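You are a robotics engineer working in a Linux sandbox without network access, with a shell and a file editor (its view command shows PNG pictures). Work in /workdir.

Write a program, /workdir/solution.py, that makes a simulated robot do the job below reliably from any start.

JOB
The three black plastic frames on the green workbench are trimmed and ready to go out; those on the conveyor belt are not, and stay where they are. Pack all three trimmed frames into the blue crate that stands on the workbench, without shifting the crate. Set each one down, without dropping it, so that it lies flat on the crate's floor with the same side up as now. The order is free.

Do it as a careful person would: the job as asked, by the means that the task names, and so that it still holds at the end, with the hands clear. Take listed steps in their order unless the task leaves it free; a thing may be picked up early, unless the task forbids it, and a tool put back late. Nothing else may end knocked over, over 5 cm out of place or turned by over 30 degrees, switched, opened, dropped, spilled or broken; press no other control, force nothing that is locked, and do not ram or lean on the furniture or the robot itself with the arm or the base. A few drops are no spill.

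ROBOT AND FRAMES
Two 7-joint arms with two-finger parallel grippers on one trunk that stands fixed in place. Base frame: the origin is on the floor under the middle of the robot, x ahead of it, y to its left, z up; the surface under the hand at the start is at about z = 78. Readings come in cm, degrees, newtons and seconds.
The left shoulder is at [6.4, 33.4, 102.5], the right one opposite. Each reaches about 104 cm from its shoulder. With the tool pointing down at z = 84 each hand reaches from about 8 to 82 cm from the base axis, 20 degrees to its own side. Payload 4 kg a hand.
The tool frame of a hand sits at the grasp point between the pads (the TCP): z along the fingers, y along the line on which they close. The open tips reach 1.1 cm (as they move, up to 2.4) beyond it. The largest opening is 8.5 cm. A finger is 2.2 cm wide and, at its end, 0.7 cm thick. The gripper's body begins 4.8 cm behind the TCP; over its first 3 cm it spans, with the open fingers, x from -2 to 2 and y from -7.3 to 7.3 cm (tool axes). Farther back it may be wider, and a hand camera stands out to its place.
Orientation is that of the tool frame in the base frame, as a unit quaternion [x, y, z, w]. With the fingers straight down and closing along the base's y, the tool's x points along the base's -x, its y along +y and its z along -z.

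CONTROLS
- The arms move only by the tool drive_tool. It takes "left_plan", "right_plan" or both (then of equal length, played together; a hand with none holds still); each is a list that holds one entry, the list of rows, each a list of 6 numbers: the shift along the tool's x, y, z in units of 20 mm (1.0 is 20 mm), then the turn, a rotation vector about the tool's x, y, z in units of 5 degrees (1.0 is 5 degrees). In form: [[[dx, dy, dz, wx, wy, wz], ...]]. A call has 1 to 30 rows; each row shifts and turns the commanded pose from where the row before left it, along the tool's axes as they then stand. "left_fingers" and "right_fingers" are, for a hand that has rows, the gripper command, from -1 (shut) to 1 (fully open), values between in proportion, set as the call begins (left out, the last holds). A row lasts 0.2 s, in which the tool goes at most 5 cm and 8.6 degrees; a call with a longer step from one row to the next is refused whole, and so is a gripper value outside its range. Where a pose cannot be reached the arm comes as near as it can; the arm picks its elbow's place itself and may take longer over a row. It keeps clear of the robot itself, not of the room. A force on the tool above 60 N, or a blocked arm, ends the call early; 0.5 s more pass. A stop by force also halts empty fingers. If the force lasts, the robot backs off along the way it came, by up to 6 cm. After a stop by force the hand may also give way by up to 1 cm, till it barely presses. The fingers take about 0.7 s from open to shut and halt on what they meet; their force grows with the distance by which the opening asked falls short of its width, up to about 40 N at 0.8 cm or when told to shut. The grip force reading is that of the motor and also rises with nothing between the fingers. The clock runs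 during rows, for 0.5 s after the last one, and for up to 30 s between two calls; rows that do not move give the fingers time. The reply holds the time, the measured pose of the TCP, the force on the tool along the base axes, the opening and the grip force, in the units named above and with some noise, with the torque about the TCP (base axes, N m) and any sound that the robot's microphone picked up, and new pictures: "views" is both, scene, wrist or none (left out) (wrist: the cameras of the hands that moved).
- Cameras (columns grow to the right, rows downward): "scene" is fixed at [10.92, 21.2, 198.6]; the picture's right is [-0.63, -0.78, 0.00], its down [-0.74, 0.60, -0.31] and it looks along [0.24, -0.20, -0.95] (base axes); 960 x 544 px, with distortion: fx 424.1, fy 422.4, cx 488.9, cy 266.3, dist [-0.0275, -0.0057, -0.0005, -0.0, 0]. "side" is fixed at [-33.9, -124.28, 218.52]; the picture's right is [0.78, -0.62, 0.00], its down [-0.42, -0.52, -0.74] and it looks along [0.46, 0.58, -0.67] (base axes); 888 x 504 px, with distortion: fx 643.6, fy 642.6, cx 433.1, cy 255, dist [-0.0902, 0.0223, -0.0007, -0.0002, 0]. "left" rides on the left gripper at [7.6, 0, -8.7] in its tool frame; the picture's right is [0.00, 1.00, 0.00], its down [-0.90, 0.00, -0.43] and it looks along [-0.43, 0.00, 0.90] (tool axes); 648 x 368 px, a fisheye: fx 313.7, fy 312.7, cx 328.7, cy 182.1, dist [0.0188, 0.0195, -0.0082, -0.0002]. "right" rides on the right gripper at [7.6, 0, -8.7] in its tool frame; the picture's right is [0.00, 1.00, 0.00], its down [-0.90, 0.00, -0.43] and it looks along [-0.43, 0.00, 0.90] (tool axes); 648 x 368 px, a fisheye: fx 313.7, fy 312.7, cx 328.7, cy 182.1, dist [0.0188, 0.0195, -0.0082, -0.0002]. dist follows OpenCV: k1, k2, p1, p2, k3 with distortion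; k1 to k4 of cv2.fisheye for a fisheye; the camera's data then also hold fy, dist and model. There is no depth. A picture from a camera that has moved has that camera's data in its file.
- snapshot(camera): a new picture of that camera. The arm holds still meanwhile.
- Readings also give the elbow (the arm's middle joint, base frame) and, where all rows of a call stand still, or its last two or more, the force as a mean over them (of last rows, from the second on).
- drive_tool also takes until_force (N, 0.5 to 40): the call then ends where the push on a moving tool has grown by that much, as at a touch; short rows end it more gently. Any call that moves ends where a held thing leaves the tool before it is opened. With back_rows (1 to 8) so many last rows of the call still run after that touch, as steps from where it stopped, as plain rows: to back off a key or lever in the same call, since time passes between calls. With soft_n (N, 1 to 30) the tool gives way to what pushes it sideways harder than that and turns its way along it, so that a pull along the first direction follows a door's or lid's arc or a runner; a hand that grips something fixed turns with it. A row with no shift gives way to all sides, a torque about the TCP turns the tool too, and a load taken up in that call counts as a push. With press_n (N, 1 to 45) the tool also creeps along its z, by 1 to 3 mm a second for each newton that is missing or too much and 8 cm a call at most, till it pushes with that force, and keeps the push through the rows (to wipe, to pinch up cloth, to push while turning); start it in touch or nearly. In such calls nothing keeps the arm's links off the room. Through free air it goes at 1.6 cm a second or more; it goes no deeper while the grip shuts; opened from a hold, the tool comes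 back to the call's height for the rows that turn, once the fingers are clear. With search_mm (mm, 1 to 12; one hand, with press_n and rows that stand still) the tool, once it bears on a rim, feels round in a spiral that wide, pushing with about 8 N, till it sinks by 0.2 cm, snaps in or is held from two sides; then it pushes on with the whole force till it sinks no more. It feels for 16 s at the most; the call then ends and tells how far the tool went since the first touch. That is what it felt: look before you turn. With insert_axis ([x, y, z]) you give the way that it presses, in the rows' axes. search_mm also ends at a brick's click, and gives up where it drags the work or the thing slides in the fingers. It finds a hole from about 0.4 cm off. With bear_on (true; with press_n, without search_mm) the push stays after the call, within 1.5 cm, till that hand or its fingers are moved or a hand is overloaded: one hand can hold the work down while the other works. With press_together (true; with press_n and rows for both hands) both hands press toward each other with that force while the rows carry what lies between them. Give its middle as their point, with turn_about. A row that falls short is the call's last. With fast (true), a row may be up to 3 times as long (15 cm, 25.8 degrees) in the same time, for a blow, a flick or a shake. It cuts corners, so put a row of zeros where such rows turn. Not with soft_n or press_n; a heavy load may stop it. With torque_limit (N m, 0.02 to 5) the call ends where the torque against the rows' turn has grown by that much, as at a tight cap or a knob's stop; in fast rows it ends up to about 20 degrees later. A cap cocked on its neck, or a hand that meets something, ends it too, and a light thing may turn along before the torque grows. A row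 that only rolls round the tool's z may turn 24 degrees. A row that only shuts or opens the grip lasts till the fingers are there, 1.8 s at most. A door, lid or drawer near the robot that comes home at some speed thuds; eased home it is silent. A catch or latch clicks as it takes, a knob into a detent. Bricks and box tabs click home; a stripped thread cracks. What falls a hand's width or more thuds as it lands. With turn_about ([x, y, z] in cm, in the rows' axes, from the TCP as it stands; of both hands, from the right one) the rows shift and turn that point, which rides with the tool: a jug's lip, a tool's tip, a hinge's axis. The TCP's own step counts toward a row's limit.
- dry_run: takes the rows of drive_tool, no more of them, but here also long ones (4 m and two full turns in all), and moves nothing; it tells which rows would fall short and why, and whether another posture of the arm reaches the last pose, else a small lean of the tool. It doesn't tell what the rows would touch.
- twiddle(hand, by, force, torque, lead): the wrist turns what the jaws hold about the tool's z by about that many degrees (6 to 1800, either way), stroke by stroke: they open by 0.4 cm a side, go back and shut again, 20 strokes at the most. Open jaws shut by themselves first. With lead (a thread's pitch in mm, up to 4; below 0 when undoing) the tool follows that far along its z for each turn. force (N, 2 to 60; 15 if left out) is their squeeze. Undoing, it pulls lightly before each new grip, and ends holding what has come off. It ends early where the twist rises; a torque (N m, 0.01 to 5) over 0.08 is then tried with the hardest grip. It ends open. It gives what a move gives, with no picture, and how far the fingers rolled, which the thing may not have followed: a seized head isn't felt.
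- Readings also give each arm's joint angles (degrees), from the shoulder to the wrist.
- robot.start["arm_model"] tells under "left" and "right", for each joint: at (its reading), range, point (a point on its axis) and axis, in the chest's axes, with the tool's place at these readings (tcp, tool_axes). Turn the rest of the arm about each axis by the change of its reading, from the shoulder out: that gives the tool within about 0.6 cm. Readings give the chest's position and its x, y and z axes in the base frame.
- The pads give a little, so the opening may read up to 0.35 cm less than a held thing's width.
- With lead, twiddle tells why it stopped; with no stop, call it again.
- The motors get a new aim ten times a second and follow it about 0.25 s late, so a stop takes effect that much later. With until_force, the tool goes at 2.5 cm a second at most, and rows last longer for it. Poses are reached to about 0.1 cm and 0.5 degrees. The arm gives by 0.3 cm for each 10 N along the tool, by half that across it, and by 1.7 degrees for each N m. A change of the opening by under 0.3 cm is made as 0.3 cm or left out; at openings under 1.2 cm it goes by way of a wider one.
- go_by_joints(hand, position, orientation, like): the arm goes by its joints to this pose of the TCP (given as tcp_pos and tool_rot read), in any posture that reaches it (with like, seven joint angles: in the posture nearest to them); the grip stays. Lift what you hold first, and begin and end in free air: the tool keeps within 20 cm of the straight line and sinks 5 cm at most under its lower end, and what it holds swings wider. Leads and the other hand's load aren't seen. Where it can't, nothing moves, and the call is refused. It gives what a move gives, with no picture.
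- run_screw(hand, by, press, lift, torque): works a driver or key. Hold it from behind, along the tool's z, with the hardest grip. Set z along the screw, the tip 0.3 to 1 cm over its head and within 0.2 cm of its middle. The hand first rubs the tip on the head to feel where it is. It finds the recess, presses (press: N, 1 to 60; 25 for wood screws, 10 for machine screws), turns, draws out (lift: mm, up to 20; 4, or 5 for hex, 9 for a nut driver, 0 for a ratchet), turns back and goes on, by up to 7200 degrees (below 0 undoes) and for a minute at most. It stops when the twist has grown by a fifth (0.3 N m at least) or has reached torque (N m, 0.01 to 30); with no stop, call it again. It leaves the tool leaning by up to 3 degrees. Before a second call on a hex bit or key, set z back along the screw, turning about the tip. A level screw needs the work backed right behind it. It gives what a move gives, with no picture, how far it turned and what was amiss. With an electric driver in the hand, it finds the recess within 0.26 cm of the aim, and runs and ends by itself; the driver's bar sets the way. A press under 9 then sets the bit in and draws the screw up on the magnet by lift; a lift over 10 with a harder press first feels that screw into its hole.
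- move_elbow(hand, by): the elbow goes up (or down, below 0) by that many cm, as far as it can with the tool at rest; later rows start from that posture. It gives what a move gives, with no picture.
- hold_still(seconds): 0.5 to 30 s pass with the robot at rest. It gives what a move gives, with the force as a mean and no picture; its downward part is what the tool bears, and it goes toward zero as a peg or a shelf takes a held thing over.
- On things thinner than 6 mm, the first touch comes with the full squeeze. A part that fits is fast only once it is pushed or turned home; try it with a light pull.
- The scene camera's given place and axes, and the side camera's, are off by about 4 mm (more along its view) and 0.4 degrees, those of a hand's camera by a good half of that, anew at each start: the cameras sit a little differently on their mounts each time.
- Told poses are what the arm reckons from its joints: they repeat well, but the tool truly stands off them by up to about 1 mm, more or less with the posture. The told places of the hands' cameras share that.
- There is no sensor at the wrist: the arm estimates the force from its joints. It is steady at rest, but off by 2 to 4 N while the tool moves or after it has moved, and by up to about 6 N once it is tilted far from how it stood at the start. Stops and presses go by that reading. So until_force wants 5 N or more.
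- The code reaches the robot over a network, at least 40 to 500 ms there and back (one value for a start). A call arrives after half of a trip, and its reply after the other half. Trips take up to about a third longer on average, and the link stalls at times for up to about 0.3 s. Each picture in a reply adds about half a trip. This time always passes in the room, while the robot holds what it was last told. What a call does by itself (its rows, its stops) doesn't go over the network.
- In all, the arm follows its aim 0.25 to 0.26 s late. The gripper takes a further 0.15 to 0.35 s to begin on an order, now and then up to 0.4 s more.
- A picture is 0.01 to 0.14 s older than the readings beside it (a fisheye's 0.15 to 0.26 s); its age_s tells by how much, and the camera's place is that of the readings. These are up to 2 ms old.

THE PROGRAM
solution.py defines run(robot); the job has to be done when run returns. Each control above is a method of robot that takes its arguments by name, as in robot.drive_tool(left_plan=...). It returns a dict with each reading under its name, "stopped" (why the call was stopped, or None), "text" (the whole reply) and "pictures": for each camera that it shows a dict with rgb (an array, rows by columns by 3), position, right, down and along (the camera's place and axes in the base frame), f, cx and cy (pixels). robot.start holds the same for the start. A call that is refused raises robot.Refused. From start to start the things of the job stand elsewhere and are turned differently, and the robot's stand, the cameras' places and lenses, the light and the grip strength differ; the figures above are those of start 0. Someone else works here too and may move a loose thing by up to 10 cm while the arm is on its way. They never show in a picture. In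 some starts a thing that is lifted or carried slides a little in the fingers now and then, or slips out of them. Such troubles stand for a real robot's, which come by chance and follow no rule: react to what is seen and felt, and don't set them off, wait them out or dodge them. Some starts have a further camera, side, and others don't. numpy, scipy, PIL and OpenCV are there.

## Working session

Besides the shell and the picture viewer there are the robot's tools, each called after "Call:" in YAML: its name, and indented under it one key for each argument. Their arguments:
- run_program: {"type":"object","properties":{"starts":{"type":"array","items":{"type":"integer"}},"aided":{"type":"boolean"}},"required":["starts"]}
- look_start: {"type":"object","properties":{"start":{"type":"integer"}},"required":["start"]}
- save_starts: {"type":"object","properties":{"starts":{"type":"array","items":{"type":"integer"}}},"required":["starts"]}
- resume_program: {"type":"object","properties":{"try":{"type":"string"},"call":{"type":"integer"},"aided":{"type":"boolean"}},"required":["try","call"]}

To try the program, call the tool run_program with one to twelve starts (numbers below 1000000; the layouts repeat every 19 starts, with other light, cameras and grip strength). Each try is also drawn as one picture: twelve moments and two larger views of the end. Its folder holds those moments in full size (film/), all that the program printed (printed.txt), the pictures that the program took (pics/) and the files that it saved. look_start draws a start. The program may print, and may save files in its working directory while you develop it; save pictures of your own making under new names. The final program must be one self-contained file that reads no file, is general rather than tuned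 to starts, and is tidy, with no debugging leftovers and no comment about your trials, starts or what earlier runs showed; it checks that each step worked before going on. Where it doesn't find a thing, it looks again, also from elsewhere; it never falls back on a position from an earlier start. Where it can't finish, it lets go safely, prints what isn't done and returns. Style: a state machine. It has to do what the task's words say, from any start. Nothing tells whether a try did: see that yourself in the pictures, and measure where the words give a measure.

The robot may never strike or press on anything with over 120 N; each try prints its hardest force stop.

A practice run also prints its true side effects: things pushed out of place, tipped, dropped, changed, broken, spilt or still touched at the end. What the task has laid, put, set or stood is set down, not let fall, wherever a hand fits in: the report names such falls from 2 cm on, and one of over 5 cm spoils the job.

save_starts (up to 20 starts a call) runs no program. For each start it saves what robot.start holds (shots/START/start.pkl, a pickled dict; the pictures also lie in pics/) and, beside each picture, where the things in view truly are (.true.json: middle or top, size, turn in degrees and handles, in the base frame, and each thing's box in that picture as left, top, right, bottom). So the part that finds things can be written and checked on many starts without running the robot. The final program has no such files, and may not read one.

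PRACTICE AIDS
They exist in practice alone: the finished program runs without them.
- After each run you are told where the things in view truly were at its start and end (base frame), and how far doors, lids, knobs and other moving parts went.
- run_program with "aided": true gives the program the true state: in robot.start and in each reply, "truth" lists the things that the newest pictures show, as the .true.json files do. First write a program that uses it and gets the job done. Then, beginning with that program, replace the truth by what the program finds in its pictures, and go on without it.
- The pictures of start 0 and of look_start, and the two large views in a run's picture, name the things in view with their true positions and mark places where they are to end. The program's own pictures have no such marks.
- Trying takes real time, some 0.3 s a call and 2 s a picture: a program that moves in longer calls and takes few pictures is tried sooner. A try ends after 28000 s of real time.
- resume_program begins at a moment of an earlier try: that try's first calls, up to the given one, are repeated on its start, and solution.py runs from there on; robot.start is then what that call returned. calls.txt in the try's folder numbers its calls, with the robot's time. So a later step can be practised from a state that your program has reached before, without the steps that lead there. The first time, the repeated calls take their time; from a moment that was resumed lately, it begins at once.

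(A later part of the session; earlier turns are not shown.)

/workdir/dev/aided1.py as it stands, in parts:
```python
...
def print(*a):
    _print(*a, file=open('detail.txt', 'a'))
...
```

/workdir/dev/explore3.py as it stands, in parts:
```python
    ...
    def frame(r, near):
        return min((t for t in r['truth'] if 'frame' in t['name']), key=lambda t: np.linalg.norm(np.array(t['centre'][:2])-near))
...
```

```bash
cd /workdir; mkdir -p src; cat > src/a_vision.py <<'EOF'
"""Pack the three trimmed frames from the workbench into the blue crate.

The crate and the frames are found by fitting box models of them to the edges in the pictures.
Each frame is gripped by its middle rib, where it hangs level and the hand stays within its
outline, and is lowered on to a free place of the crate's floor until the floor is felt.
Lengths are in cm, angles in degrees; a pose is a 4 x 4 matrix in the base frame.
"""
import itertools

import cv2
import numpy as np
from scipy.spatial.transform import Rotation

BENCH_Z = 78.0
CRATE_FLOOR = 0.6                       # above the bench
CRATE_HEIGHT = 25.0
CRATE_OUTER = np.array([20.0, 28.0])    # half sizes
CRATE_INNER = np.array([18.0, 26.0])


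# ---------------------------------------------------------------- geometry

def wrap(angle):
    return (angle + 180.0) % 360.0 - 180.0


def make_pose(position=(0.0, 0.0, 0.0), yaw=0.0, lean=(0.0, 0.0)):
    """A pose turned by yaw about z, then leaned about its own x and y."""
    pose = np.eye(4)
    turn = Rotation.from_euler("z", yaw, degrees=True)
    pose[:3, :3] = (turn * Rotation.from_rotvec([*lean, 0.0], degrees=True)).as_matrix()
    pose[:3, 3] = position
    return pose


def yaw_of(pose):
    return np.degrees(np.arctan2(pose[1, 0] - pose[0, 1], pose[0, 0] + pose[1, 1]))


def lean_of(pose):
    rest = make_pose(yaw=-yaw_of(pose))[:3, :3] @ pose[:3, :3]
    return Rotation.from_matrix(rest).as_rotvec(degrees=True)[:2]


def tilt_of(pose):
    return np.degrees(np.arccos(np.clip(pose[2, 2], -1.0, 1.0)))


def apply(pose, points):
    return np.asarray(points, float) @ pose[:3, :3].T + pose[:3, 3]


def relative(origin, pose):
    return np.linalg.inv(origin) @ pose


def apart(a, b):
    """The horizontal distance between two poses."""
    return float(np.linalg.norm(a[:2, 3] - b[:2, 3]))


def unit(vectors):
    return vectors / (np.linalg.norm(vectors, axis=-1, keepdims=True) + 1e-12)


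class Shape:
    """A union of boxes, each given as (x0, x1, y0, y1, z0, z1) in the shape's own axes."""

    def __init__(self, boxes, spacing=0.5):
        boxes = np.array(boxes, float).reshape(-1, 3, 2)
        self.low, self.high = boxes.min(2), boxes.max(2)
        self.spacing = spacing
        self.corners = np.array([c for box in boxes for c in itertools.product(*box)])
        samples = []
        axes = np.eye(3)
        for low, high in zip(self.low, self.high):
            for i, (s, t) in itertools.product(range(3), itertools.product((-1, 1), repeat=2)):
                j, k = (i + 1) % 3, (i + 2) % 3
                count = int((high[i] - low[i]) / spacing)
                for share in (np.arange(count) + 0.5) / max(count, 1):
                    point = low + share * (high - low)
                    point[j], point[k] = (low, high)[s > 0][j], (low, high)[t > 0][k]
                    samples.append([point, axes[i], s * axes[j], t * axes[k]])
        self.edge_samples = np.array(samples)

    def blocks(self, eye, points, far=np.inf):
        """Which rays from eye through points meet the shape; far = 1 ends them at the points."""
        rays = points - eye
        rays = np.where(np.abs(rays) < 1e-9, 1e-9, rays)[:, None]
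        a, b = (self.low - eye) / rays, (self.high - eye) / rays
        enter, leave = np.minimum(a, b).max(2), np.maximum(a, b).min(2)
        return ((enter < leave) & (leave > 0) & (enter < far)).any(1)

    def outline(self, eye):
        """Points of the silhouette seen from eye, with the edge's and the outward direction."""
        points, along, face_a, face_b = self.edge_samples.transpose(1, 0, 2)
        rays = points - eye
        outward = unit(np.cross(rays, along))
        outward *= np.sign((outward * (face_a + face_b)).sum(1))[:, None]
        keep = (rays * face_a).sum(1) * (rays * face_b).sum(1) < 0
        for gap in (0.04, 0.4):
            keep[keep] = ~self.blocks(eye, points[keep] + gap * outward[keep])
        return points[keep], along[keep], outward[keep]


# A frame's origin is on its underside, below the centre of the middle rib, which runs along x.
FRAME = Shape([
    (-8.65, 8.65, -8.08, -7.88, 0.0, 3.6),     # back wall
    (-8.65, -8.45, -8.08, -6.30, 0.0, 3.6),    # its returns
    (8.45, 8.65, -8.08, -6.30, 0.0, 3.6),
    (-8.65, -7.30, -8.08, 6.47, 0.0, 2.4),     # end walls
    (7.30, 8.65, -8.08, 6.47, 0.0, 2.4),
    (-8.65, -8.45, 1.65, 6.47, 0.0, 3.6),      # their raised front parts
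    (8.45, 8.65, 1.65, 6.47, 0.0, 3.6),
    (-8.65, -7.70, 6.27, 6.47, 0.0, 3.6),
    (7.70, 8.65, 6.27, 6.47, 0.0, 3.6),
    (-7.30, 7.30, -8.08, 0.62, 0.0, 0.25),     # floor
    (-7.30, 7.30, -0.62, 0.62, 0.0, 2.0),      # middle rib
    (-4.05, 4.00, 0.62, 1.20, 0.0, 0.25),      # its foot
    (-7.30, 7.30, 5.17, 6.47, 0.0, 1.7),       # front bar
    (-10.2, -8.65, 4.60, 5.40, 0.5, 3.0),      # lugs
    (-9.50, -8.65, 3.70, 4.60, 0.5, 2.0),
    (-9.45, -8.65, -6.70, -5.20, 0.5, 1.9),
])
CRATE = Shape([(-CRATE_OUTER[0], CRATE_OUTER[0], -CRATE_OUTER[1], CRATE_OUTER[1],
                0.0, CRATE_HEIGHT)], spacing=1.0)
CRATE_WALLS = Shape([box for s in (-1, 1) for box in (
    (s * CRATE_INNER[0], s * CRATE_OUTER[0], -CRATE_OUTER[1], CRATE_OUTER[1], 0.0, CRATE_HEIGHT),
    (-CRATE_OUTER[0], CRATE_OUTER[0], s * CRATE_INNER[1], s * CRATE_OUTER[1], 0.0, CRATE_HEIGHT),
)], spacing=10.0)

# A hand's pose is the tool's, turned over: x points to the camera and z up the wrist.
TOOL_IN_HAND = np.diag([1.0, -1.0, -1.0, 1.0])


def tip_length(opening):
    """How far the finger tips reach beyond the TCP."""
    return np.sqrt(5.7 ** 2 - (opening / 2 - 0.65) ** 2) - 3.3


def pad_shape(opening):
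    y, z = opening / 2, -tip_length(opening)
    return Shape([(-1.1, 1.1, s * y, s * (y + 0.7), z, z + 3.75) for s in (-1, 1)], spacing=0.15)


def finger_shape(opening):
    """Generous boxes round the parts of the gripper that its camera sees."""
    y, z = opening / 2, -tip_length(opening)
    return Shape([box for s in (-1, 1) for box in (
        (-1.4, 1.4, s * (y - 0.25), s * (y + 1.5), z - 0.25, z + 4.0),
        (-2.1, 2.1, s * (y - 0.9), s * (y + 3.2), z + 3.6, 9.0),
        (-2.1, 2.1, 0.0, s * 7.6, z + 5.0, 12.0),
    )], spacing=5.0)


# ---------------------------------------------------------------- vision

class View:
    """A picture, its camera, and the shapes (with their poses) known to stand in the way."""

    def __init__(self, picture, shift=(0.0, 0.0, 0.0), hiders=()):
        self.picture = picture
        self.eye = np.asarray(picture["position"], float) + shift
        self.axes = np.array([picture["right"], picture["down"], picture["along"]], float)
        self.hiders = list(hiders)
        rgb = np.asarray(picture["rgb"], np.float32)
        red, green, blue = cv2.split(rgb)
        value = rgb.max(2)
        self.size = np.array(value.shape[::-1])
        # In each signal the thing that is looked for is low, and its surroundings are high.
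        self.signals = {
            "black": value + 12.0,
            "grey": value + 2.0 * (value - rgb.min(2)) + 12.0,
            "blue": 100.0 - 150.0 * np.clip((blue - np.maximum(red, green)) / (blue + 30.0),
                                            0.0, 0.5),
        }

    def project(self, points):
        """Pixels of points; those outside the lens's field go far off the picture."""
        x, y, z = np.moveaxis((points - self.eye) @ self.axes.T, -1, 0)
        k = self.picture.get("dist", np.zeros(5))
        radius = np.hypot(x, y) + 1e-9
        angle = np.arctan2(radius, z)
        if self.picture.get("model") == "fisheye":
            scale = angle * np.polyval([*k[3::-1], 1.0], angle ** 2) / radius
            u, v, seen = x * scale, y * scale, angle < 1.07
        else:
            seen = angle < 1.0
            a, b = (np.where(seen, c, 0.0) / np.where(seen, z, 1.0) for c in (x, y))
            r2 = a * a + b * b
            scale = np.polyval([k[4], k[1], k[0], 1.0], r2)
            u = a * scale + 2 * k[2] * a * b + k[3] * (r2 + 2 * a * a)
            v = b * scale + 2 * k[3] * a * b + k[2] * (r2 + 2 * b * b)
        u = self.picture["f"] * u + self.picture["cx"]
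        v = self.picture.get("fy", self.picture["f"]) * v + self.picture["cy"]
        return np.stack([u, v], -1), seen

    def shows(self, points):
        pixels, seen = self.project(points)
        seen &= ((pixels > 3) & (pixels < self.size - 4)).all(-1)
        for shape, pose in self.hiders:
            back = np.linalg.inv(pose)
            seen[seen] = ~shape.blocks(apply(back, self.eye), apply(back, points[seen]), far=1.0)
        return seen

    def sample(self, signal, pixels):
        return cv2.remap(self.signals[signal], pixels.astype(np.float32), None,
                         cv2.INTER_LINEAR, borderMode=cv2.BORDER_REPLICATE)


class Edges:
    """The picture edges that lie within reach (cm) of a shape's outline in one view."""

    def __init__(self, view, shape, pose, signal, reach):
        self.view = view
        points, along, outward = shape.outline(apply(np.linalg.inv(pose), view.eye))
        self.total = len(points)
        seen = view.shows(apply(pose, points + 0.2 * outward))
        self.points, along, outward = points[seen], along[seen], outward[seen]
        self.shown = len(self.points)
        if not self.shown:
            return
        here, ahead, beside = (view.project(apply(pose, self.points + 0.05 * step))[0]
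                               for step in (0.0, along, outward))
        tangent = unit(ahead - here)
        self.normal = tangent[:, ::-1] * [1, -1]
        self.normal *= np.sign(((beside - here) * self.normal).sum(1))[:, None]
        self.scale = np.linalg.norm(beside - here, axis=1) / 0.05
        radius = np.maximum(reach * self.scale, 2.5)
        steps = np.arange(-int(radius.max()) - 3, int(radius.max()) + 4)
        line = here[:, None] + steps[:, None] * self.normal[:, None]
        profile = np.mean([view.sample(signal, line + side * tangent[:, None])
                           for side in (-1, 0, 1)], 0)
        inner, outer = profile[:, :-4] + profile[:, 1:-3], profile[:, 3:-1] + profile[:, 4:]
        steps, rise = steps[2:-2], outer - inner
        contrast = rise / (outer + inner)
        peak = (rise >= np.roll(rise, 1, 1)) & (rise > np.roll(rise, -1, 1))
        merit = peak * np.minimum(contrast, 0.5) * (1.0 - 0.5 * (steps / radius[:, None]) ** 2)
        merit[np.abs(steps) > radius[:, None]] = 0.0
        best = merit[:, 1:-1].argmax(1) + 1
        rows = np.arange(self.shown)
        a, b, c = (rise[rows, best + d] for d in (-1, 0, 1))
        offset = steps[best] + np.clip(0.5 * (c - a) / np.maximum(2 * b - a - c, 1e-6), -0.5, 0.5)
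        self.found = here + offset[:, None] * self.normal
        self.strength = np.clip((contrast[rows, best] - 0.08) / 0.12, 0.0, 1.0)
        self.strength *= merit[rows, best] > 0
        self.close = np.abs(offset) < np.maximum(1.5, 0.15 * self.scale)

    def misses(self, pose):
        """By how many cm the outline at this pose misses the edges."""
        pixels = self.view.project(apply(pose, self.points))[0]
        return ((pixels - self.found) * self.normal).sum(1) / self.scale


class Fit:
    """A shape's pose, refined from a guess until its outline lies on the views' edges.

    freedom says how far the guess may be off along and about its own axes (0: not at all).
    support is the share of the visible outline that lies on edges; shown the share in view.
    """

    def __init__(self, views, shape, signal, guess, freedom, reach):
        freedom = np.array(freedom, float)
        free = np.flatnonzero(freedom)
        change = np.zeros(6)

        def posed(delta):
            move = np.eye(4)
            move[:3, :3] = Rotation.from_rotvec(delta[3:], degrees=True).as_matrix()
            move[:3, 3] = delta[:3]
            return guess @ move

        self.pose, self.support, self.shown = guess, 0.0, 0.0
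        for span in reach * np.array([1.0, 1.0, 0.7, 0.5, 0.3, 0.2, 0.2]):
            edges = [Edges(view, shape, posed(change), signal, span) for view in views]
            total = sum(e.total for e in edges)
            edges = [e for e in edges if e.shown]
            if sum(e.shown for e in edges) < 12:
                return
            strength = np.concatenate([e.strength for e in edges])
            for _ in range(3):
                miss, *nudged = (np.concatenate([e.misses(posed(change + d)) for e in edges])
                                 for d in (np.zeros(6), *(0.01 * np.eye(6)[free])))
                slopes = (np.array(nudged) - miss).T / 0.01
                weight = strength / (1.0 + (miss / max(0.4 * span, 0.08)) ** 2) / 0.3 ** 2
                prior = 1.0 / freedom[free] ** 2
                change[free] -= np.linalg.solve(
                    slopes.T @ (weight[:, None] * slopes) + np.diag(prior),
                    slopes.T @ (weight * miss) + prior * change[free])
        self.pose = posed(change)
        self.support = float(np.mean(strength * np.concatenate([e.close for e in edges])))
        self.shown = len(strength) / total
EOF
cat > dev/common.py <<'EOF'
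import sys, pickle, glob, numpy as np, cv2
def load_src(*names):
    g = {}
    exec(compile(''.join(open(f'/workdir/src/{n}.py').read() for n in names), 'src', 'exec'), g)
    return g
LUT = (255*(np.arange(256)/255)**0.6).astype(np.uint8)
def hand_pose(G, read, h):
    T = np.eye(4); T[:3, :3] = G['Rotation'].from_quat(read[h+'_tool_rot']).as_matrix(); T[:3, 3] = read[h+'_tcp_pos']
    return T @ G['TOOL_IN_HAND']
def true_frames(G, truth):
    return [G['make_pose']([*t['centre'][:2], t['centre'][2]-1.8], t['yaw']) @ G['make_pose']([0.7, 0.73, 0]) for t in truth if t['name'] == 'plastic frame']
def draw(G, view, items, k=2, hiders=False):
    im = LUT[cv2.resize(np.ascontiguousarray(view.picture['rgb'][..., ::-1]), None, fx=k, fy=k, interpolation=cv2.INTER_CUBIC)]
    for shape, pose, col in items:
        p, _, o = shape.outline(G['apply'](np.linalg.inv(pose), view.eye))
        P = G['apply'](pose, p); ok = view.shows(P)
        for (u, v), s in zip(view.project(P)[0], ok):
            if abs(u) < 3000 and abs(v) < 3000: cv2.circle(im, (int(((u+.5)*k-.5)*16), int(((v+.5)*k-.5)*16)), 16, col if s else (0, 255, 255), -1, cv2.LINE_AA, 4)
    return im
EOF
cat > dev/t1.py <<'EOF'
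from common import *
G = load_src('a_vision'); globals().update(G)
L = pickle.load(open('/workdir/runs/009_start3/log.pkl', 'rb'))
print([(i, l['tag']) for i, l in enumerate(L)][:16])
out = []
for i in (3, 5, 6, 8):
    l = L[i]; h = l['cam']; H = hand_pose(G, l['read'], h); gap = l['read'][h+'_finger_gap']
    v = View(l['pic']); pads = pad_shape(gap)
    f = Fit([v], pads, 'grey', H, [.25, .25, .25, 0, 0, 0], 0.4)
    print(relative(H, f.pose)[:3, 3].round(2), f.support)
    v2 = View(l['pic'], hiders=[(finger_shape(gap), H)])
    items = []
    for T in true_frames(G, l['truth']):
        g = Fit([v2], FRAME, 'black', T, [3, 3, 0, 0, 0, 10], 1.0); print('  ', relative(T, g.pose)[:2, 3].round(2), round(yaw_of(relative(T, g.pose)), 2), round(g.support, 2), round(g.shown, 2))
        items.append((FRAME, g.pose, (0, 0, 255)))
    out.append(draw(G, v2, items+[(pads, f.pose, (255, 0, 255))], 1.5))
cv2.imwrite('/workdir/dev/m1.png', np.vstack([np.hstack(out[:2]), np.hstack(out[2:])]))
EOF
cd dev; time python3 t1.py
```

```text
[(0, 'scene'), (1, 'survey'), (2, 'survey'), (3, 'survey'), (4, 'survey'), (5, 'hover'), (6, 'pre'), (7, 'shut'), (8, 'lift'), (9, 'top'), (10, 'over'), (11, 'over'), (12, 'low'), (13, 'placed'), (14, 'check'), (15, 'hover')]
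[-0.42  0.07 -0.03] 0.4968864917755127
   [0.16 0.52] -0.46 0.98 0.25
   [0.4  0.18] -0.22 0.8 1.0
   [-0.05  0.  ] -0.03 0.0 0.84
[ 0.05  0.02 -0.  ] 0.16684839129447937
   [0. 0.] 0.0 0.0 0.38
   [0. 0.] -0.0 0.0 0.0
   [ 0.02 -0.08] -0.2 0.86 1.0
[-0.14 -0.07  0.07] 0.27117231488227844
   [0. 0.] 0.0 0.0 0.0
   [0. 0.] -0.0 0.0 0.0
   [-0.12 -0.03] -0.08 0.79 0.63
[ 0.02 -0.05 -0.  ] 0.25005096197128296
   [0. 0.] 0.0 0.0 0.0
   [0. 0.] -0.0 0.0 0.0
   [-0.04  0.05] 0.17 0.93 0.5
real	0m0.747s
user	0m0.811s
sys	0m0.081s
```

View /workdir/dev/m1.png

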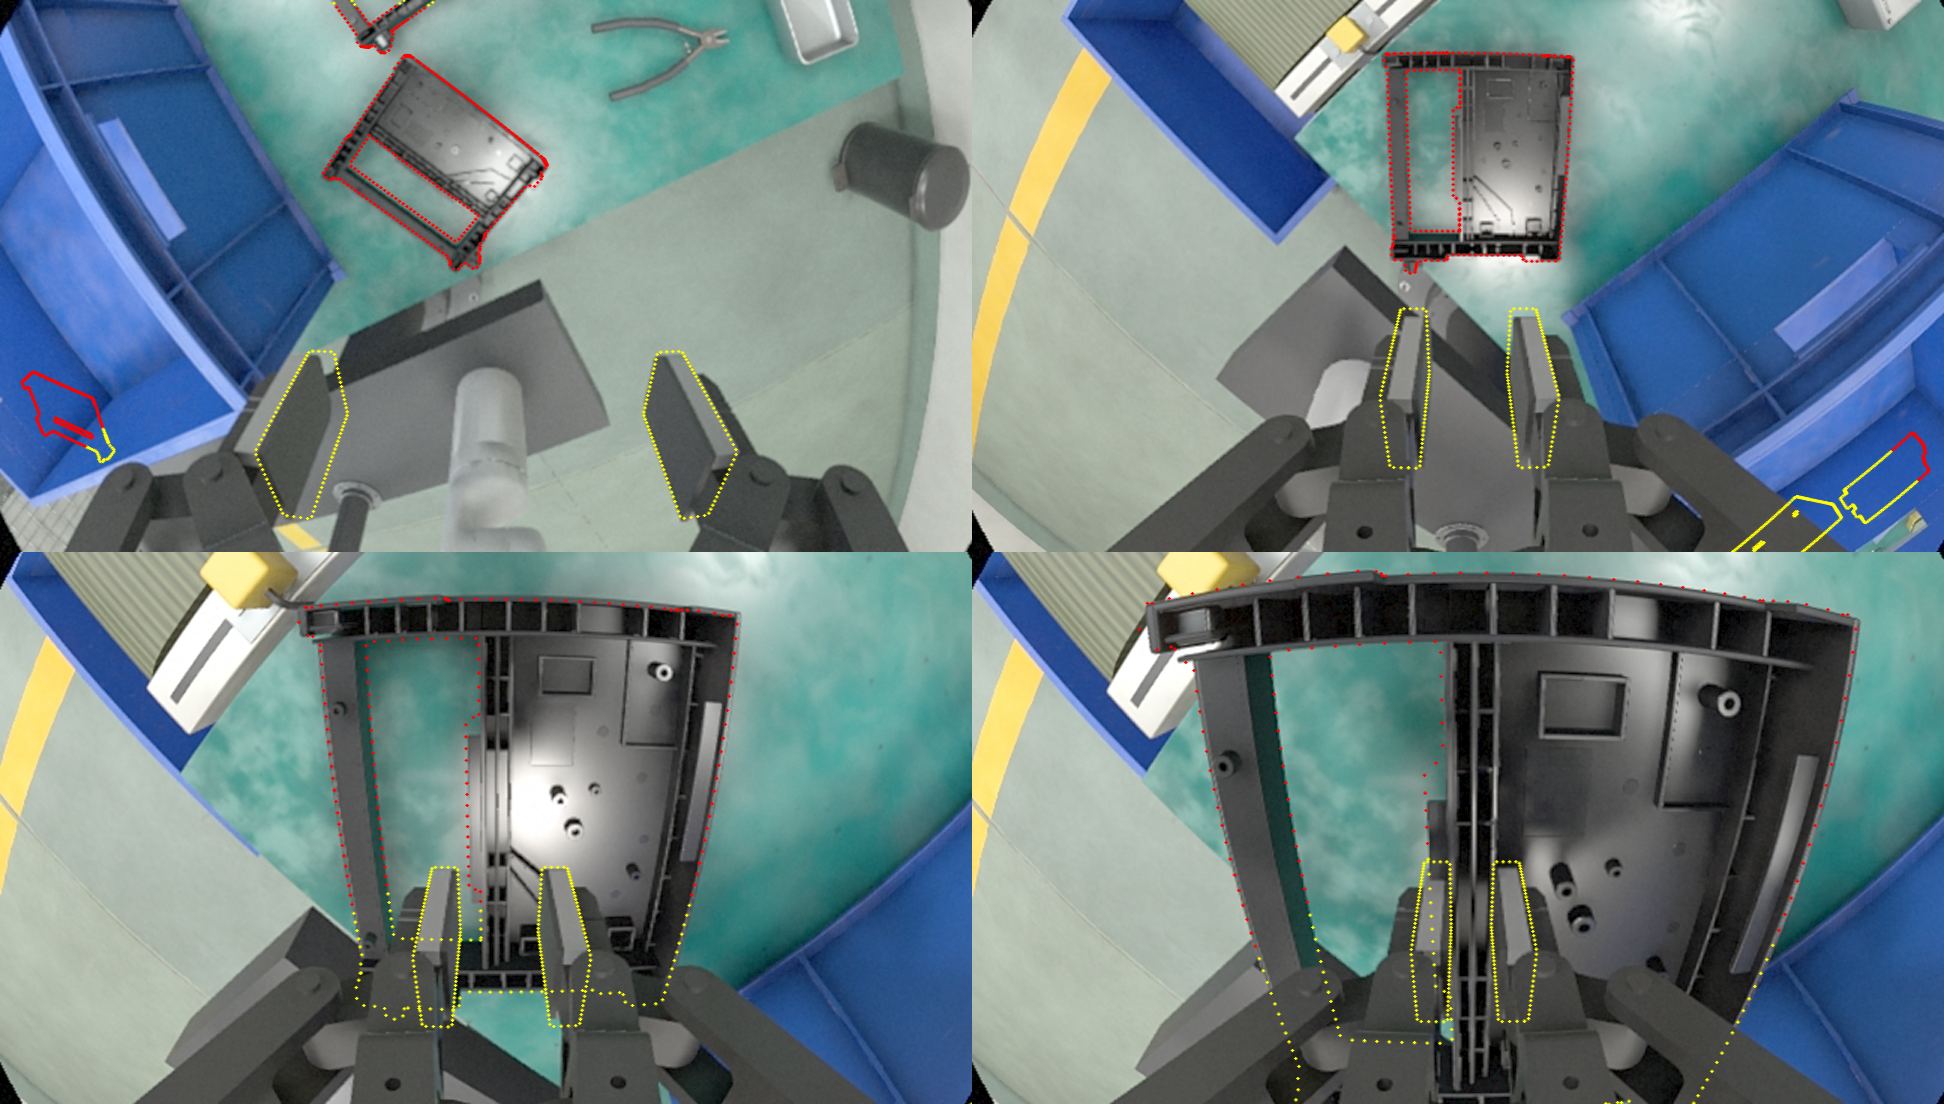

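```bash
cd /workdir/dev; cat > t2.py <<'EOF'
from common import *
from collections import defaultdict
from scipy.optimize import least_squares
G = load_src('a_vision'); globals().update(G)
# fit a 6-dof mount per run and hand to the true frame poses, then list the mean miss per model edge
def mounted(l, d, H):
    v = l['_v']; A = np.array([l['pic'][k] for k in ('right', 'down', 'along')], float)
    v.eye = np.array(l['pic']['position'])+H[:3, :3] @ d[:3]
    v.axes = Rotation.from_rotvec(d[3:], degrees=True).as_matrix() @ A
    return v
stat = defaultdict(list); mounts = {}
for run in sorted(glob.glob('/workdir/runs/00[89]_*')):
    L = pickle.load(open(run+'/log.pkl', 'rb'))
    for h in ('left', 'right'):
        items = []
        for l in L:
            if l['cam'] != h or l['tag'] not in ('survey', 'hover', 'pre', 'placed', 'check', 'shut'): continue
            H = hand_pose(G, l['read'], h)
            l['_v'] = View(l['pic'], hiders=[(finger_shape(l['read'][h+'_finger_gap']), H)])
            for T in true_frames(G, l['truth']):
                if apart(T, H) < 18 and (abs(T[1, 3]) > 27) == (abs(H[1, 3]) > 27) and Fit([l['_v']], FRAME, 'black', T, [1, 1, 0, 0, 0, 3], .6).support > .6: items.append((l, H, T))
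        d = np.zeros(6)
        for span in (.7, .4, .3):
            E = [Edges(mounted(l, d, H), FRAME, T, 'black', span) for l, H, T in items]
            def res(d):
                out = []
                for e, (l, H, T) in zip(E, items): mounted(l, d, H); out.append(e.misses(T)*e.strength)
                return np.concatenate(out+[d*0.1])
            d = least_squares(res, d, loss='cauchy', f_scale=span/4).x
        mounts[run, h] = d
        for l, H, T in items:
            e = Edges(mounted(l, d, H), FRAME, T, 'black', .45); m = e.misses(T)
            S = FRAME.edge_samples
            for p, mi, s in zip(e.points, m, e.strength):
                k = np.abs(S[:, 0]-p).sum(1).argmin(); ax = S[k, 1].argmax()
                key = tuple('*' if i == ax else round(float(p[i]), 2) for i in range(3))+(tuple((S[k, 2]+S[k, 3]).astype(int).tolist()),)
                stat[key].append((mi, s))
pickle.dump(mounts, open('mounts.pkl', 'wb'))
M = np.array(list(mounts.values())); print('mount mean', M.mean(0).round(2), 'sd', M.std(0).round(2))
for k, v in sorted(stat.items(), key=lambda kv: -len(kv[1]))[:38]:
    v = np.array(v); ok = v[:, 1] > .5
    print(k, len(v), 'hit %.2f' % ok.mean(), 'too big by %.2f' % np.median(v[ok, 0]), 'iqr %.2f' % np.subtract(*np.percentile(v[ok, 0], [75, 25])))
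EOF
time python3 t2.py
```

```text
mount mean [-0.15 -0.16 -0.14  0.02 -0.15  0.06] sd [0.18 0.21 0.22 0.13 0.15 0.22]
('*', -8.08, 3.6, (0, -1, 1)) 6237 hit 0.95 too big by 0.02 iqr 0.12
('*', 6.47, 1.7, (0, 1, 1)) 5718 hit 0.97 too big by -0.07 iqr 0.17
('*', 5.17, 0.0, (0, -1, -1)) 5573 hit 0.98 too big by 0.05 iqr 0.10
(8.65, '*', 2.4, (1, 0, 1)) 3771 hit 1.00 too big by -0.02 iqr 0.10
('*', 1.2, 0.25, (0, 1, 1)) 2750 hit 0.75 too big by 0.02 iqr 0.12
('*', 0.62, 2.0, (0, 1, 1)) 2650 hit 0.95 too big by 0.10 iqr 0.19
(8.65, '*', 3.6, (1, 0, 1)) 2303 hit 1.00 too big by 0.02 iqr 0.12
(-8.65, '*', 2.4, (-1, 0, 1)) 2241 hit 1.00 too big by -0.03 iqr 0.10
('*', -8.08, 0.0, (0, -1, -1)) 2064 hit 0.86 too big by -0.14 iqr 0.11
(-7.3, '*', 0.0, (1, 0, -1)) 1437 hit 0.95 too big by 0.13 iqr 0.13
(-8.65, '*', 3.6, (-1, 0, 1)) 1368 hit 1.00 too big by 0.03 iqr 0.13
('*', 6.47, 0.0, (0, 1, -1)) 1157 hit 0.96 too big by -0.19 iqr 0.14
('*', 0.62, 0.0, (0, 1, -1)) 1064 hit 0.98 too big by 0.01 iqr 0.09
(7.3, '*', 2.4, (-1, 0, 1)) 1026 hit 0.92 too big by 0.06 iqr 0.13
('*', 5.17, 1.7, (0, -1, 1)) 949 hit 0.98 too big by 0.09 iqr 0.08
('*', 0.62, 0.25, (0, 1, 1)) 910 hit 0.87 too big by 0.08 iqr 0.16
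(7.3, '*', 0.0, (-1, 0, -1)) 764 hit 0.97 too big by 0.15 iqr 0.09
('*', 1.2, 0.0, (0, 1, -1)) 672 hit 0.43 too big by 0.35 iqr 0.30
(8.65, -6.3, '*', (1, 1, 0)) 611 hit 1.00 too big by -0.01 iqr 0.10
(8.65, 1.65, '*', (1, -1, 0)) 574 hit 0.99 too big by 0.00 iqr 0.13
(-10.2, 4.6, '*', (-1, -1, 0)) 564 hit 0.71 too big by 0.00 iqr 0.17
(8.65, -8.08, '*', (1, -1, 0)) 540 hit 0.99 too big by -0.02 iqr 0.13
(8.65, 6.47, '*', (1, 1, 0)) 504 hit 0.99 too big by -0.10 iqr 0.23
(-8.65, 6.47, '*', (-1, 1, 0)) 477 hit 0.98 too big by -0.10 iqr 0.20
(-8.65, -8.08, '*', (-1, -1, 0)) 456 hit 0.92 too big by -0.07 iqr 0.14
(-9.45, '*', 1.9, (-1, 0, 1)) 454 hit 0.80 too big by -0.02 iqr 0.13
(-8.65, 1.65, '*', (-1, -1, 0)) 390 hit 1.00 too big by 0.02 iqr 0.14
('*', 5.4, 3.0, (0, 1, 1)) 367 hit 0.90 too big by -0.08 iqr 0.39
(-7.7, 6.47, '*', (1, 1, 0)) 361 hit 0.95 too big by -0.10 iqr 0.11
('*', 6.47, 2.4, (0, 1, 1)) 334 hit 0.81 too big by -0.16 iqr 0.22
('*', 6.47, 3.6, (0, 1, 1)) 326 hit 0.99 too big by 0.01 iqr 0.26
(7.7, 6.47, '*', (-1, 1, 0)) 275 hit 0.95 too big by -0.10 iqr 0.11
(-9.45, -5.2, '*', (-1, 1, 0)) 242 hit 0.91 too big by -0.00 iqr 0.13
(-9.5, 3.7, '*', (-1, -1, 0)) 241 hit 0.82 too big by 0.18 iqr 0.20
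(-7.3, '*', 2.4, (1, 0, 1)) 221 hit 0.95 too big by 0.07 iqr 0.16
(8.65, 6.27, '*', (1, -1, 0)) 220 hit 1.00 too big by -0.03 iqr 0.08
(8.65, -7.88, '*', (1, 1, 0)) 215 hit 1.00 too big by 0.00 iqr 0.12
(-7.3, 6.47, '*', (1, 1, 0)) 188 hit 0.96 too big by 0.04 iqr 0.37
real	0m14.589s
user	0m17.566s
sys	0m0.300s
```

```bash
cd /workdir; ls; ls src dev runs; cat src/a_vision.py
```

```text
dev
pics
runs
shots
solution.py
src
start0
dev:
aided1.py
bundle.py
cal0.pkl
cam.py
common.py
d0.npy
explore1.py
explore2.py
explore3.py
explore4.py
explore5.py
lib.py
m1.png
m2.png
m3.png
mounts.pkl
r0.png
scenes_a.png
scenes_b.png
scenes_c.png
sweep.py
t1.py
t2.py

runs:
002_start0
003_start0
004_start0
005_start0
006_start0
007_start0
007_start6
008_start0
008_start6
009_start1
009_start10
009_start11
009_start2
009_start3
009_start4
009_start5
009_start7
009_start8
009_start9

src:
a_vision.py
"""Pack the three trimmed frames from the workbench into the blue crate.

The crate and the frames are found by fitting box models of them to the edges in the pictures.
Each frame is gripped by its middle rib, where it hangs level and the hand stays within its
outline, and is lowered on to a free place of the crate's floor until the floor is felt.
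Lengths are in cm, angles in degrees; a pose is a 4 x 4 matrix in the base frame.
"""
import itertools

import cv2
import numpy as np
from scipy.spatial.transform import Rotation

BENCH_Z = 78.0
CRATE_FLOOR = 0.6                       # above the bench
CRATE_HEIGHT = 25.0
CRATE_OUTER = np.array([20.0, 28.0])    # half sizes
CRATE_INNER = np.array([18.0, 26.0])


# ---------------------------------------------------------------- geometry

def wrap(angle):
    return (angle + 180.0) % 360.0 - 180.0


def make_pose(position=(0.0, 0.0, 0.0), yaw=0.0, lean=(0.0, 0.0)):
    """A pose turned by yaw about z, then leaned about its own x and y."""
    pose = np.eye(4)
    turn = Rotation.from_euler("z", yaw, degrees=True)
    pose[:3, :3] = (turn * Rotation.from_rotvec([*lean, 0.0], degrees=True)).as_matrix()
    pose[:3, 3] = position
    return pose


def yaw_of(pose):
    return np.degrees(np.arctan2(pose[1, 0] - pose[0, 1], pose[0, 0] + pose[1, 1]))


def lean_of(pose):
    rest = make_pose(yaw=-yaw_of(pose))[:3, :3] @ pose[:3, :3]
    return Rotation.from_matrix(rest).as_rotvec(degrees=True)[:2]


def tilt_of(pose):
    return np.degrees(np.arccos(np.clip(pose[2, 2], -1.0, 1.0)))


def apply(pose, points):
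    return np.asarray(points, float) @ pose[:3, :3].T + pose[:3, 3]


def relative(origin, pose):
    return np.linalg.inv(origin) @ pose


def apart(a, b):
    """The horizontal distance between two poses."""
    return float(np.linalg.norm(a[:2, 3] - b[:2, 3]))


def unit(vectors):
    return vectors / (np.linalg.norm(vectors, axis=-1, keepdims=True) + 1e-12)


class Shape:
    """A union of boxes, each given as (x0, x1, y0, y1, z0, z1) in the shape's own axes."""

    def __init__(self, boxes, spacing=0.5):
        boxes = np.array(boxes, float).reshape(-1, 3, 2)
        self.low, self.high = boxes.min(2), boxes.max(2)
        self.spacing = spacing
        self.corners = np.array([c for box in boxes for c in itertools.product(*box)])
        samples = []
        axes = np.eye(3)
        for low, high in zip(self.low, self.high):
            for i, (s, t) in itertools.product(range(3), itertools.product((-1, 1), repeat=2)):
                j, k = (i + 1) % 3, (i + 2) % 3
                count = int((high[i] - low[i]) / spacing)
                for share in (np.arange(count) + 0.5) / max(count, 1):
                    point = low + share * (high - low)
                    point[j], point[k] = (low, high)[s > 0][j], (low, high)[t > 0][k]
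                    samples.append([point, axes[i], s * axes[j], t * axes[k]])
        self.edge_samples = np.array(samples)

    def blocks(self, eye, points, far=np.inf):
        """Which rays from eye through points meet the shape; far = 1 ends them at the points."""
        rays = points - eye
        rays = np.where(np.abs(rays) < 1e-9, 1e-9, rays)[:, None]
        a, b = (self.low - eye) / rays, (self.high - eye) / rays
        enter, leave = np.minimum(a, b).max(2), np.maximum(a, b).min(2)
        return ((enter < leave) & (leave > 0) & (enter < far)).any(1)

    def outline(self, eye):
        """Points of the silhouette seen from eye, with the edge's and the outward direction."""
        points, along, face_a, face_b = self.edge_samples.transpose(1, 0, 2)
        rays = points - eye
        outward = unit(np.cross(rays, along))
        outward *= np.sign((outward * (face_a + face_b)).sum(1))[:, None]
        keep = (rays * face_a).sum(1) * (rays * face_b).sum(1) < 0
        for gap in (0.04, 0.4):
            keep[keep] = ~self.blocks(eye, points[keep] + gap * outward[keep])
        return points[keep], along[keep], outward[keep]


# A frame's origin is on its underside, below the centre of the middle rib, which runs along x.
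FRAME = Shape([
    (-8.65, 8.65, -8.08, -7.88, 0.0, 3.6),     # back wall
    (-8.65, -8.45, -8.08, -6.30, 0.0, 3.6),    # its returns
    (8.45, 8.65, -8.08, -6.30, 0.0, 3.6),
    (-8.65, -7.30, -8.08, 6.47, 0.0, 2.4),     # end walls
    (7.30, 8.65, -8.08, 6.47, 0.0, 2.4),
    (-8.65, -8.45, 1.65, 6.47, 0.0, 3.6),      # their raised front parts
    (8.45, 8.65, 1.65, 6.47, 0.0, 3.6),
    (-8.65, -7.70, 6.27, 6.47, 0.0, 3.6),
    (7.70, 8.65, 6.27, 6.47, 0.0, 3.6),
    (-7.30, 7.30, -8.08, 0.62, 0.0, 0.25),     # floor
    (-7.30, 7.30, -0.62, 0.62, 0.0, 2.0),      # middle rib
    (-4.05, 4.00, 0.62, 1.20, 0.0, 0.25),      # its foot
    (-7.30, 7.30, 5.17, 6.47, 0.0, 1.7),       # front bar
    (-10.2, -8.65, 4.60, 5.40, 0.5, 3.0),      # lugs
    (-9.50, -8.65, 3.70, 4.60, 0.5, 2.0),
    (-9.45, -8.65, -6.70, -5.20, 0.5, 1.9),
])
CRATE = Shape([(-CRATE_OUTER[0], CRATE_OUTER[0], -CRATE_OUTER[1], CRATE_OUTER[1],
                0.0, CRATE_HEIGHT)], spacing=1.0)
CRATE_WALLS = Shape([box for s in (-1, 1) for box in (
    (s * CRATE_INNER[0], s * CRATE_OUTER[0], -CRATE_OUTER[1], CRATE_OUTER[1], 0.0, CRATE_HEIGHT),
    (-CRATE_OUTER[0], CRATE_OUTER[0], s * CRATE_INNER[1], s * CRATE_OUTER[1], 0.0, CRATE_HEIGHT),
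)], spacing=10.0)

# A hand's pose is the tool's, turned over: x points to the camera and z up the wrist.
TOOL_IN_HAND = np.diag([1.0, -1.0, -1.0, 1.0])


def tip_length(opening):
    """How far the finger tips reach beyond the TCP."""
    return np.sqrt(5.7 ** 2 - (opening / 2 - 0.65) ** 2) - 3.3


def pad_shape(opening):
    y, z = opening / 2, -tip_length(opening)
    return Shape([(-1.1, 1.1, s * y, s * (y + 0.7), z, z + 3.75) for s in (-1, 1)], spacing=0.15)


def finger_shape(opening):
    """Generous boxes round the parts of the gripper that its camera sees."""
    y, z = opening / 2, -tip_length(opening)
    return Shape([box for s in (-1, 1) for box in (
        (-1.4, 1.4, s * (y - 0.25), s * (y + 1.5), z - 0.25, z + 4.0),
        (-2.1, 2.1, s * (y - 0.9), s * (y + 3.2), z + 3.6, 9.0),
        (-2.1, 2.1, 0.0, s * 7.6, z + 5.0, 12.0),
    )], spacing=5.0)


# ---------------------------------------------------------------- vision

class View:
    """A picture, its camera, and the shapes (with their poses) known to stand in the way."""

    def __init__(self, picture, shift=(0.0, 0.0, 0.0), hiders=()):
        self.picture = picture
        self.eye = np.asarray(picture["position"], float) + shift
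        self.axes = np.array([picture["right"], picture["down"], picture["along"]], float)
        self.hiders = list(hiders)
        rgb = np.asarray(picture["rgb"], np.float32)
        red, green, blue = cv2.split(rgb)
        value = rgb.max(2)
        self.size = np.array(value.shape[::-1])
        # In each signal the thing that is looked for is low, and its surroundings are high.
        self.signals = {
            "black": value + 12.0,
            "grey": value + 2.0 * (value - rgb.min(2)) + 12.0,
            "blue": 100.0 - 150.0 * np.clip((blue - np.maximum(red, green)) / (blue + 30.0),
                                            0.0, 0.5),
        }

    def project(self, points):
        """Pixels of points; those outside the lens's field go far off the picture."""
        x, y, z = np.moveaxis((points - self.eye) @ self.axes.T, -1, 0)
        k = self.picture.get("dist", np.zeros(5))
        radius = np.hypot(x, y) + 1e-9
        angle = np.arctan2(radius, z)
        if self.picture.get("model") == "fisheye":
            scale = angle * np.polyval([*k[3::-1], 1.0], angle ** 2) / radius
            u, v, seen = x * scale, y * scale, angle < 1.07
        else:
            seen = angle < 1.0
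            a, b = (np.where(seen, c, 0.0) / np.where(seen, z, 1.0) for c in (x, y))
            r2 = a * a + b * b
            scale = np.polyval([k[4], k[1], k[0], 1.0], r2)
            u = a * scale + 2 * k[2] * a * b + k[3] * (r2 + 2 * a * a)
            v = b * scale + 2 * k[3] * a * b + k[2] * (r2 + 2 * b * b)
        u = self.picture["f"] * u + self.picture["cx"]
        v = self.picture.get("fy", self.picture["f"]) * v + self.picture["cy"]
        return np.stack([u, v], -1), seen

    def shows(self, points):
        pixels, seen = self.project(points)
        seen &= ((pixels > 3) & (pixels < self.size - 4)).all(-1)
        for shape, pose in self.hiders:
            back = np.linalg.inv(pose)
            seen[seen] = ~shape.blocks(apply(back, self.eye), apply(back, points[seen]), far=1.0)
        return seen

    def sample(self, signal, pixels):
        return cv2.remap(self.signals[signal], pixels.astype(np.float32), None,
                         cv2.INTER_LINEAR, borderMode=cv2.BORDER_REPLICATE)


class Edges:
    """The picture edges that lie within reach (cm) of a shape's outline in one view."""

    def __init__(self, view, shape, pose, signal, reach):
        self.view = view
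        points, along, outward = shape.outline(apply(np.linalg.inv(pose), view.eye))
        self.total = len(points)
        seen = view.shows(apply(pose, points + 0.2 * outward))
        self.points, along, outward = points[seen], along[seen], outward[seen]
        self.shown = len(self.points)
        if not self.shown:
            return
        here, ahead, beside = (view.project(apply(pose, self.points + 0.05 * step))[0]
                               for step in (0.0, along, outward))
        tangent = unit(ahead - here)
        self.normal = tangent[:, ::-1] * [1, -1]
        self.normal *= np.sign(((beside - here) * self.normal).sum(1))[:, None]
        self.scale = np.linalg.norm(beside - here, axis=1) / 0.05
        radius = np.maximum(reach * self.scale, 2.5)
        steps = np.arange(-int(radius.max()) - 3, int(radius.max()) + 4)
        line = here[:, None] + steps[:, None] * self.normal[:, None]
        profile = np.mean([view.sample(signal, line + side * tangent[:, None])
                           for side in (-1, 0, 1)], 0)
        inner, outer = profile[:, :-4] + profile[:, 1:-3], profile[:, 3:-1] + profile[:, 4:]
        steps, rise = steps[2:-2], outer - inner
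        contrast = rise / (outer + inner)
        peak = (rise >= np.roll(rise, 1, 1)) & (rise > np.roll(rise, -1, 1))
        merit = peak * np.minimum(contrast, 0.5) * (1.0 - 0.5 * (steps / radius[:, None]) ** 2)
        merit[np.abs(steps) > radius[:, None]] = 0.0
        best = merit[:, 1:-1].argmax(1) + 1
        rows = np.arange(self.shown)
        a, b, c = (rise[rows, best + d] for d in (-1, 0, 1))
        offset = steps[best] + np.clip(0.5 * (c - a) / np.maximum(2 * b - a - c, 1e-6), -0.5, 0.5)
        self.found = here + offset[:, None] * self.normal
        self.strength = np.clip((contrast[rows, best] - 0.08) / 0.12, 0.0, 1.0)
        self.strength *= merit[rows, best] > 0
        self.close = np.abs(offset) < np.maximum(1.5, 0.15 * self.scale)

    def misses(self, pose):
        """By how many cm the outline at this pose misses the edges."""
        pixels = self.view.project(apply(pose, self.points))[0]
        return ((pixels - self.found) * self.normal).sum(1) / self.scale


class Fit:
    """A shape's pose, refined from a guess until its outline lies on the views' edges.

    freedom says how far the guess may be off along and about its own axes (0: not at all).
    support is the share of the visible outline that lies on edges; shown the share in view.
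    """

    def __init__(self, views, shape, signal, guess, freedom, reach):
        freedom = np.array(freedom, float)
        free = np.flatnonzero(freedom)
        change = np.zeros(6)

        def posed(delta):
            move = np.eye(4)
            move[:3, :3] = Rotation.from_rotvec(delta[3:], degrees=True).as_matrix()
            move[:3, 3] = delta[:3]
            return guess @ move

        self.pose, self.support, self.shown = guess, 0.0, 0.0
        for span in reach * np.array([1.0, 1.0, 0.7, 0.5, 0.3, 0.2, 0.2]):
            edges = [Edges(view, shape, posed(change), signal, span) for view in views]
            total = sum(e.total for e in edges)
            edges = [e for e in edges if e.shown]
            if sum(e.shown for e in edges) < 12:
                return
            strength = np.concatenate([e.strength for e in edges])
            for _ in range(3):
                miss, *nudged = (np.concatenate([e.misses(posed(change + d)) for e in edges])
                                 for d in (np.zeros(6), *(0.01 * np.eye(6)[free])))
                slopes = (np.array(nudged) - miss).T / 0.01
                weight = strength / (1.0 + (miss / max(0.4 * span, 0.08)) ** 2) / 0.3 ** 2
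                prior = 1.0 / freedom[free] ** 2
                change[free] -= np.linalg.solve(
                    slopes.T @ (weight[:, None] * slopes) + np.diag(prior),
                    slopes.T @ (weight * miss) + prior * change[free])
        self.pose = posed(change)
        self.support = float(np.mean(strength * np.concatenate([e.close for e in edges])))
        self.shown = len(strength) / total
```

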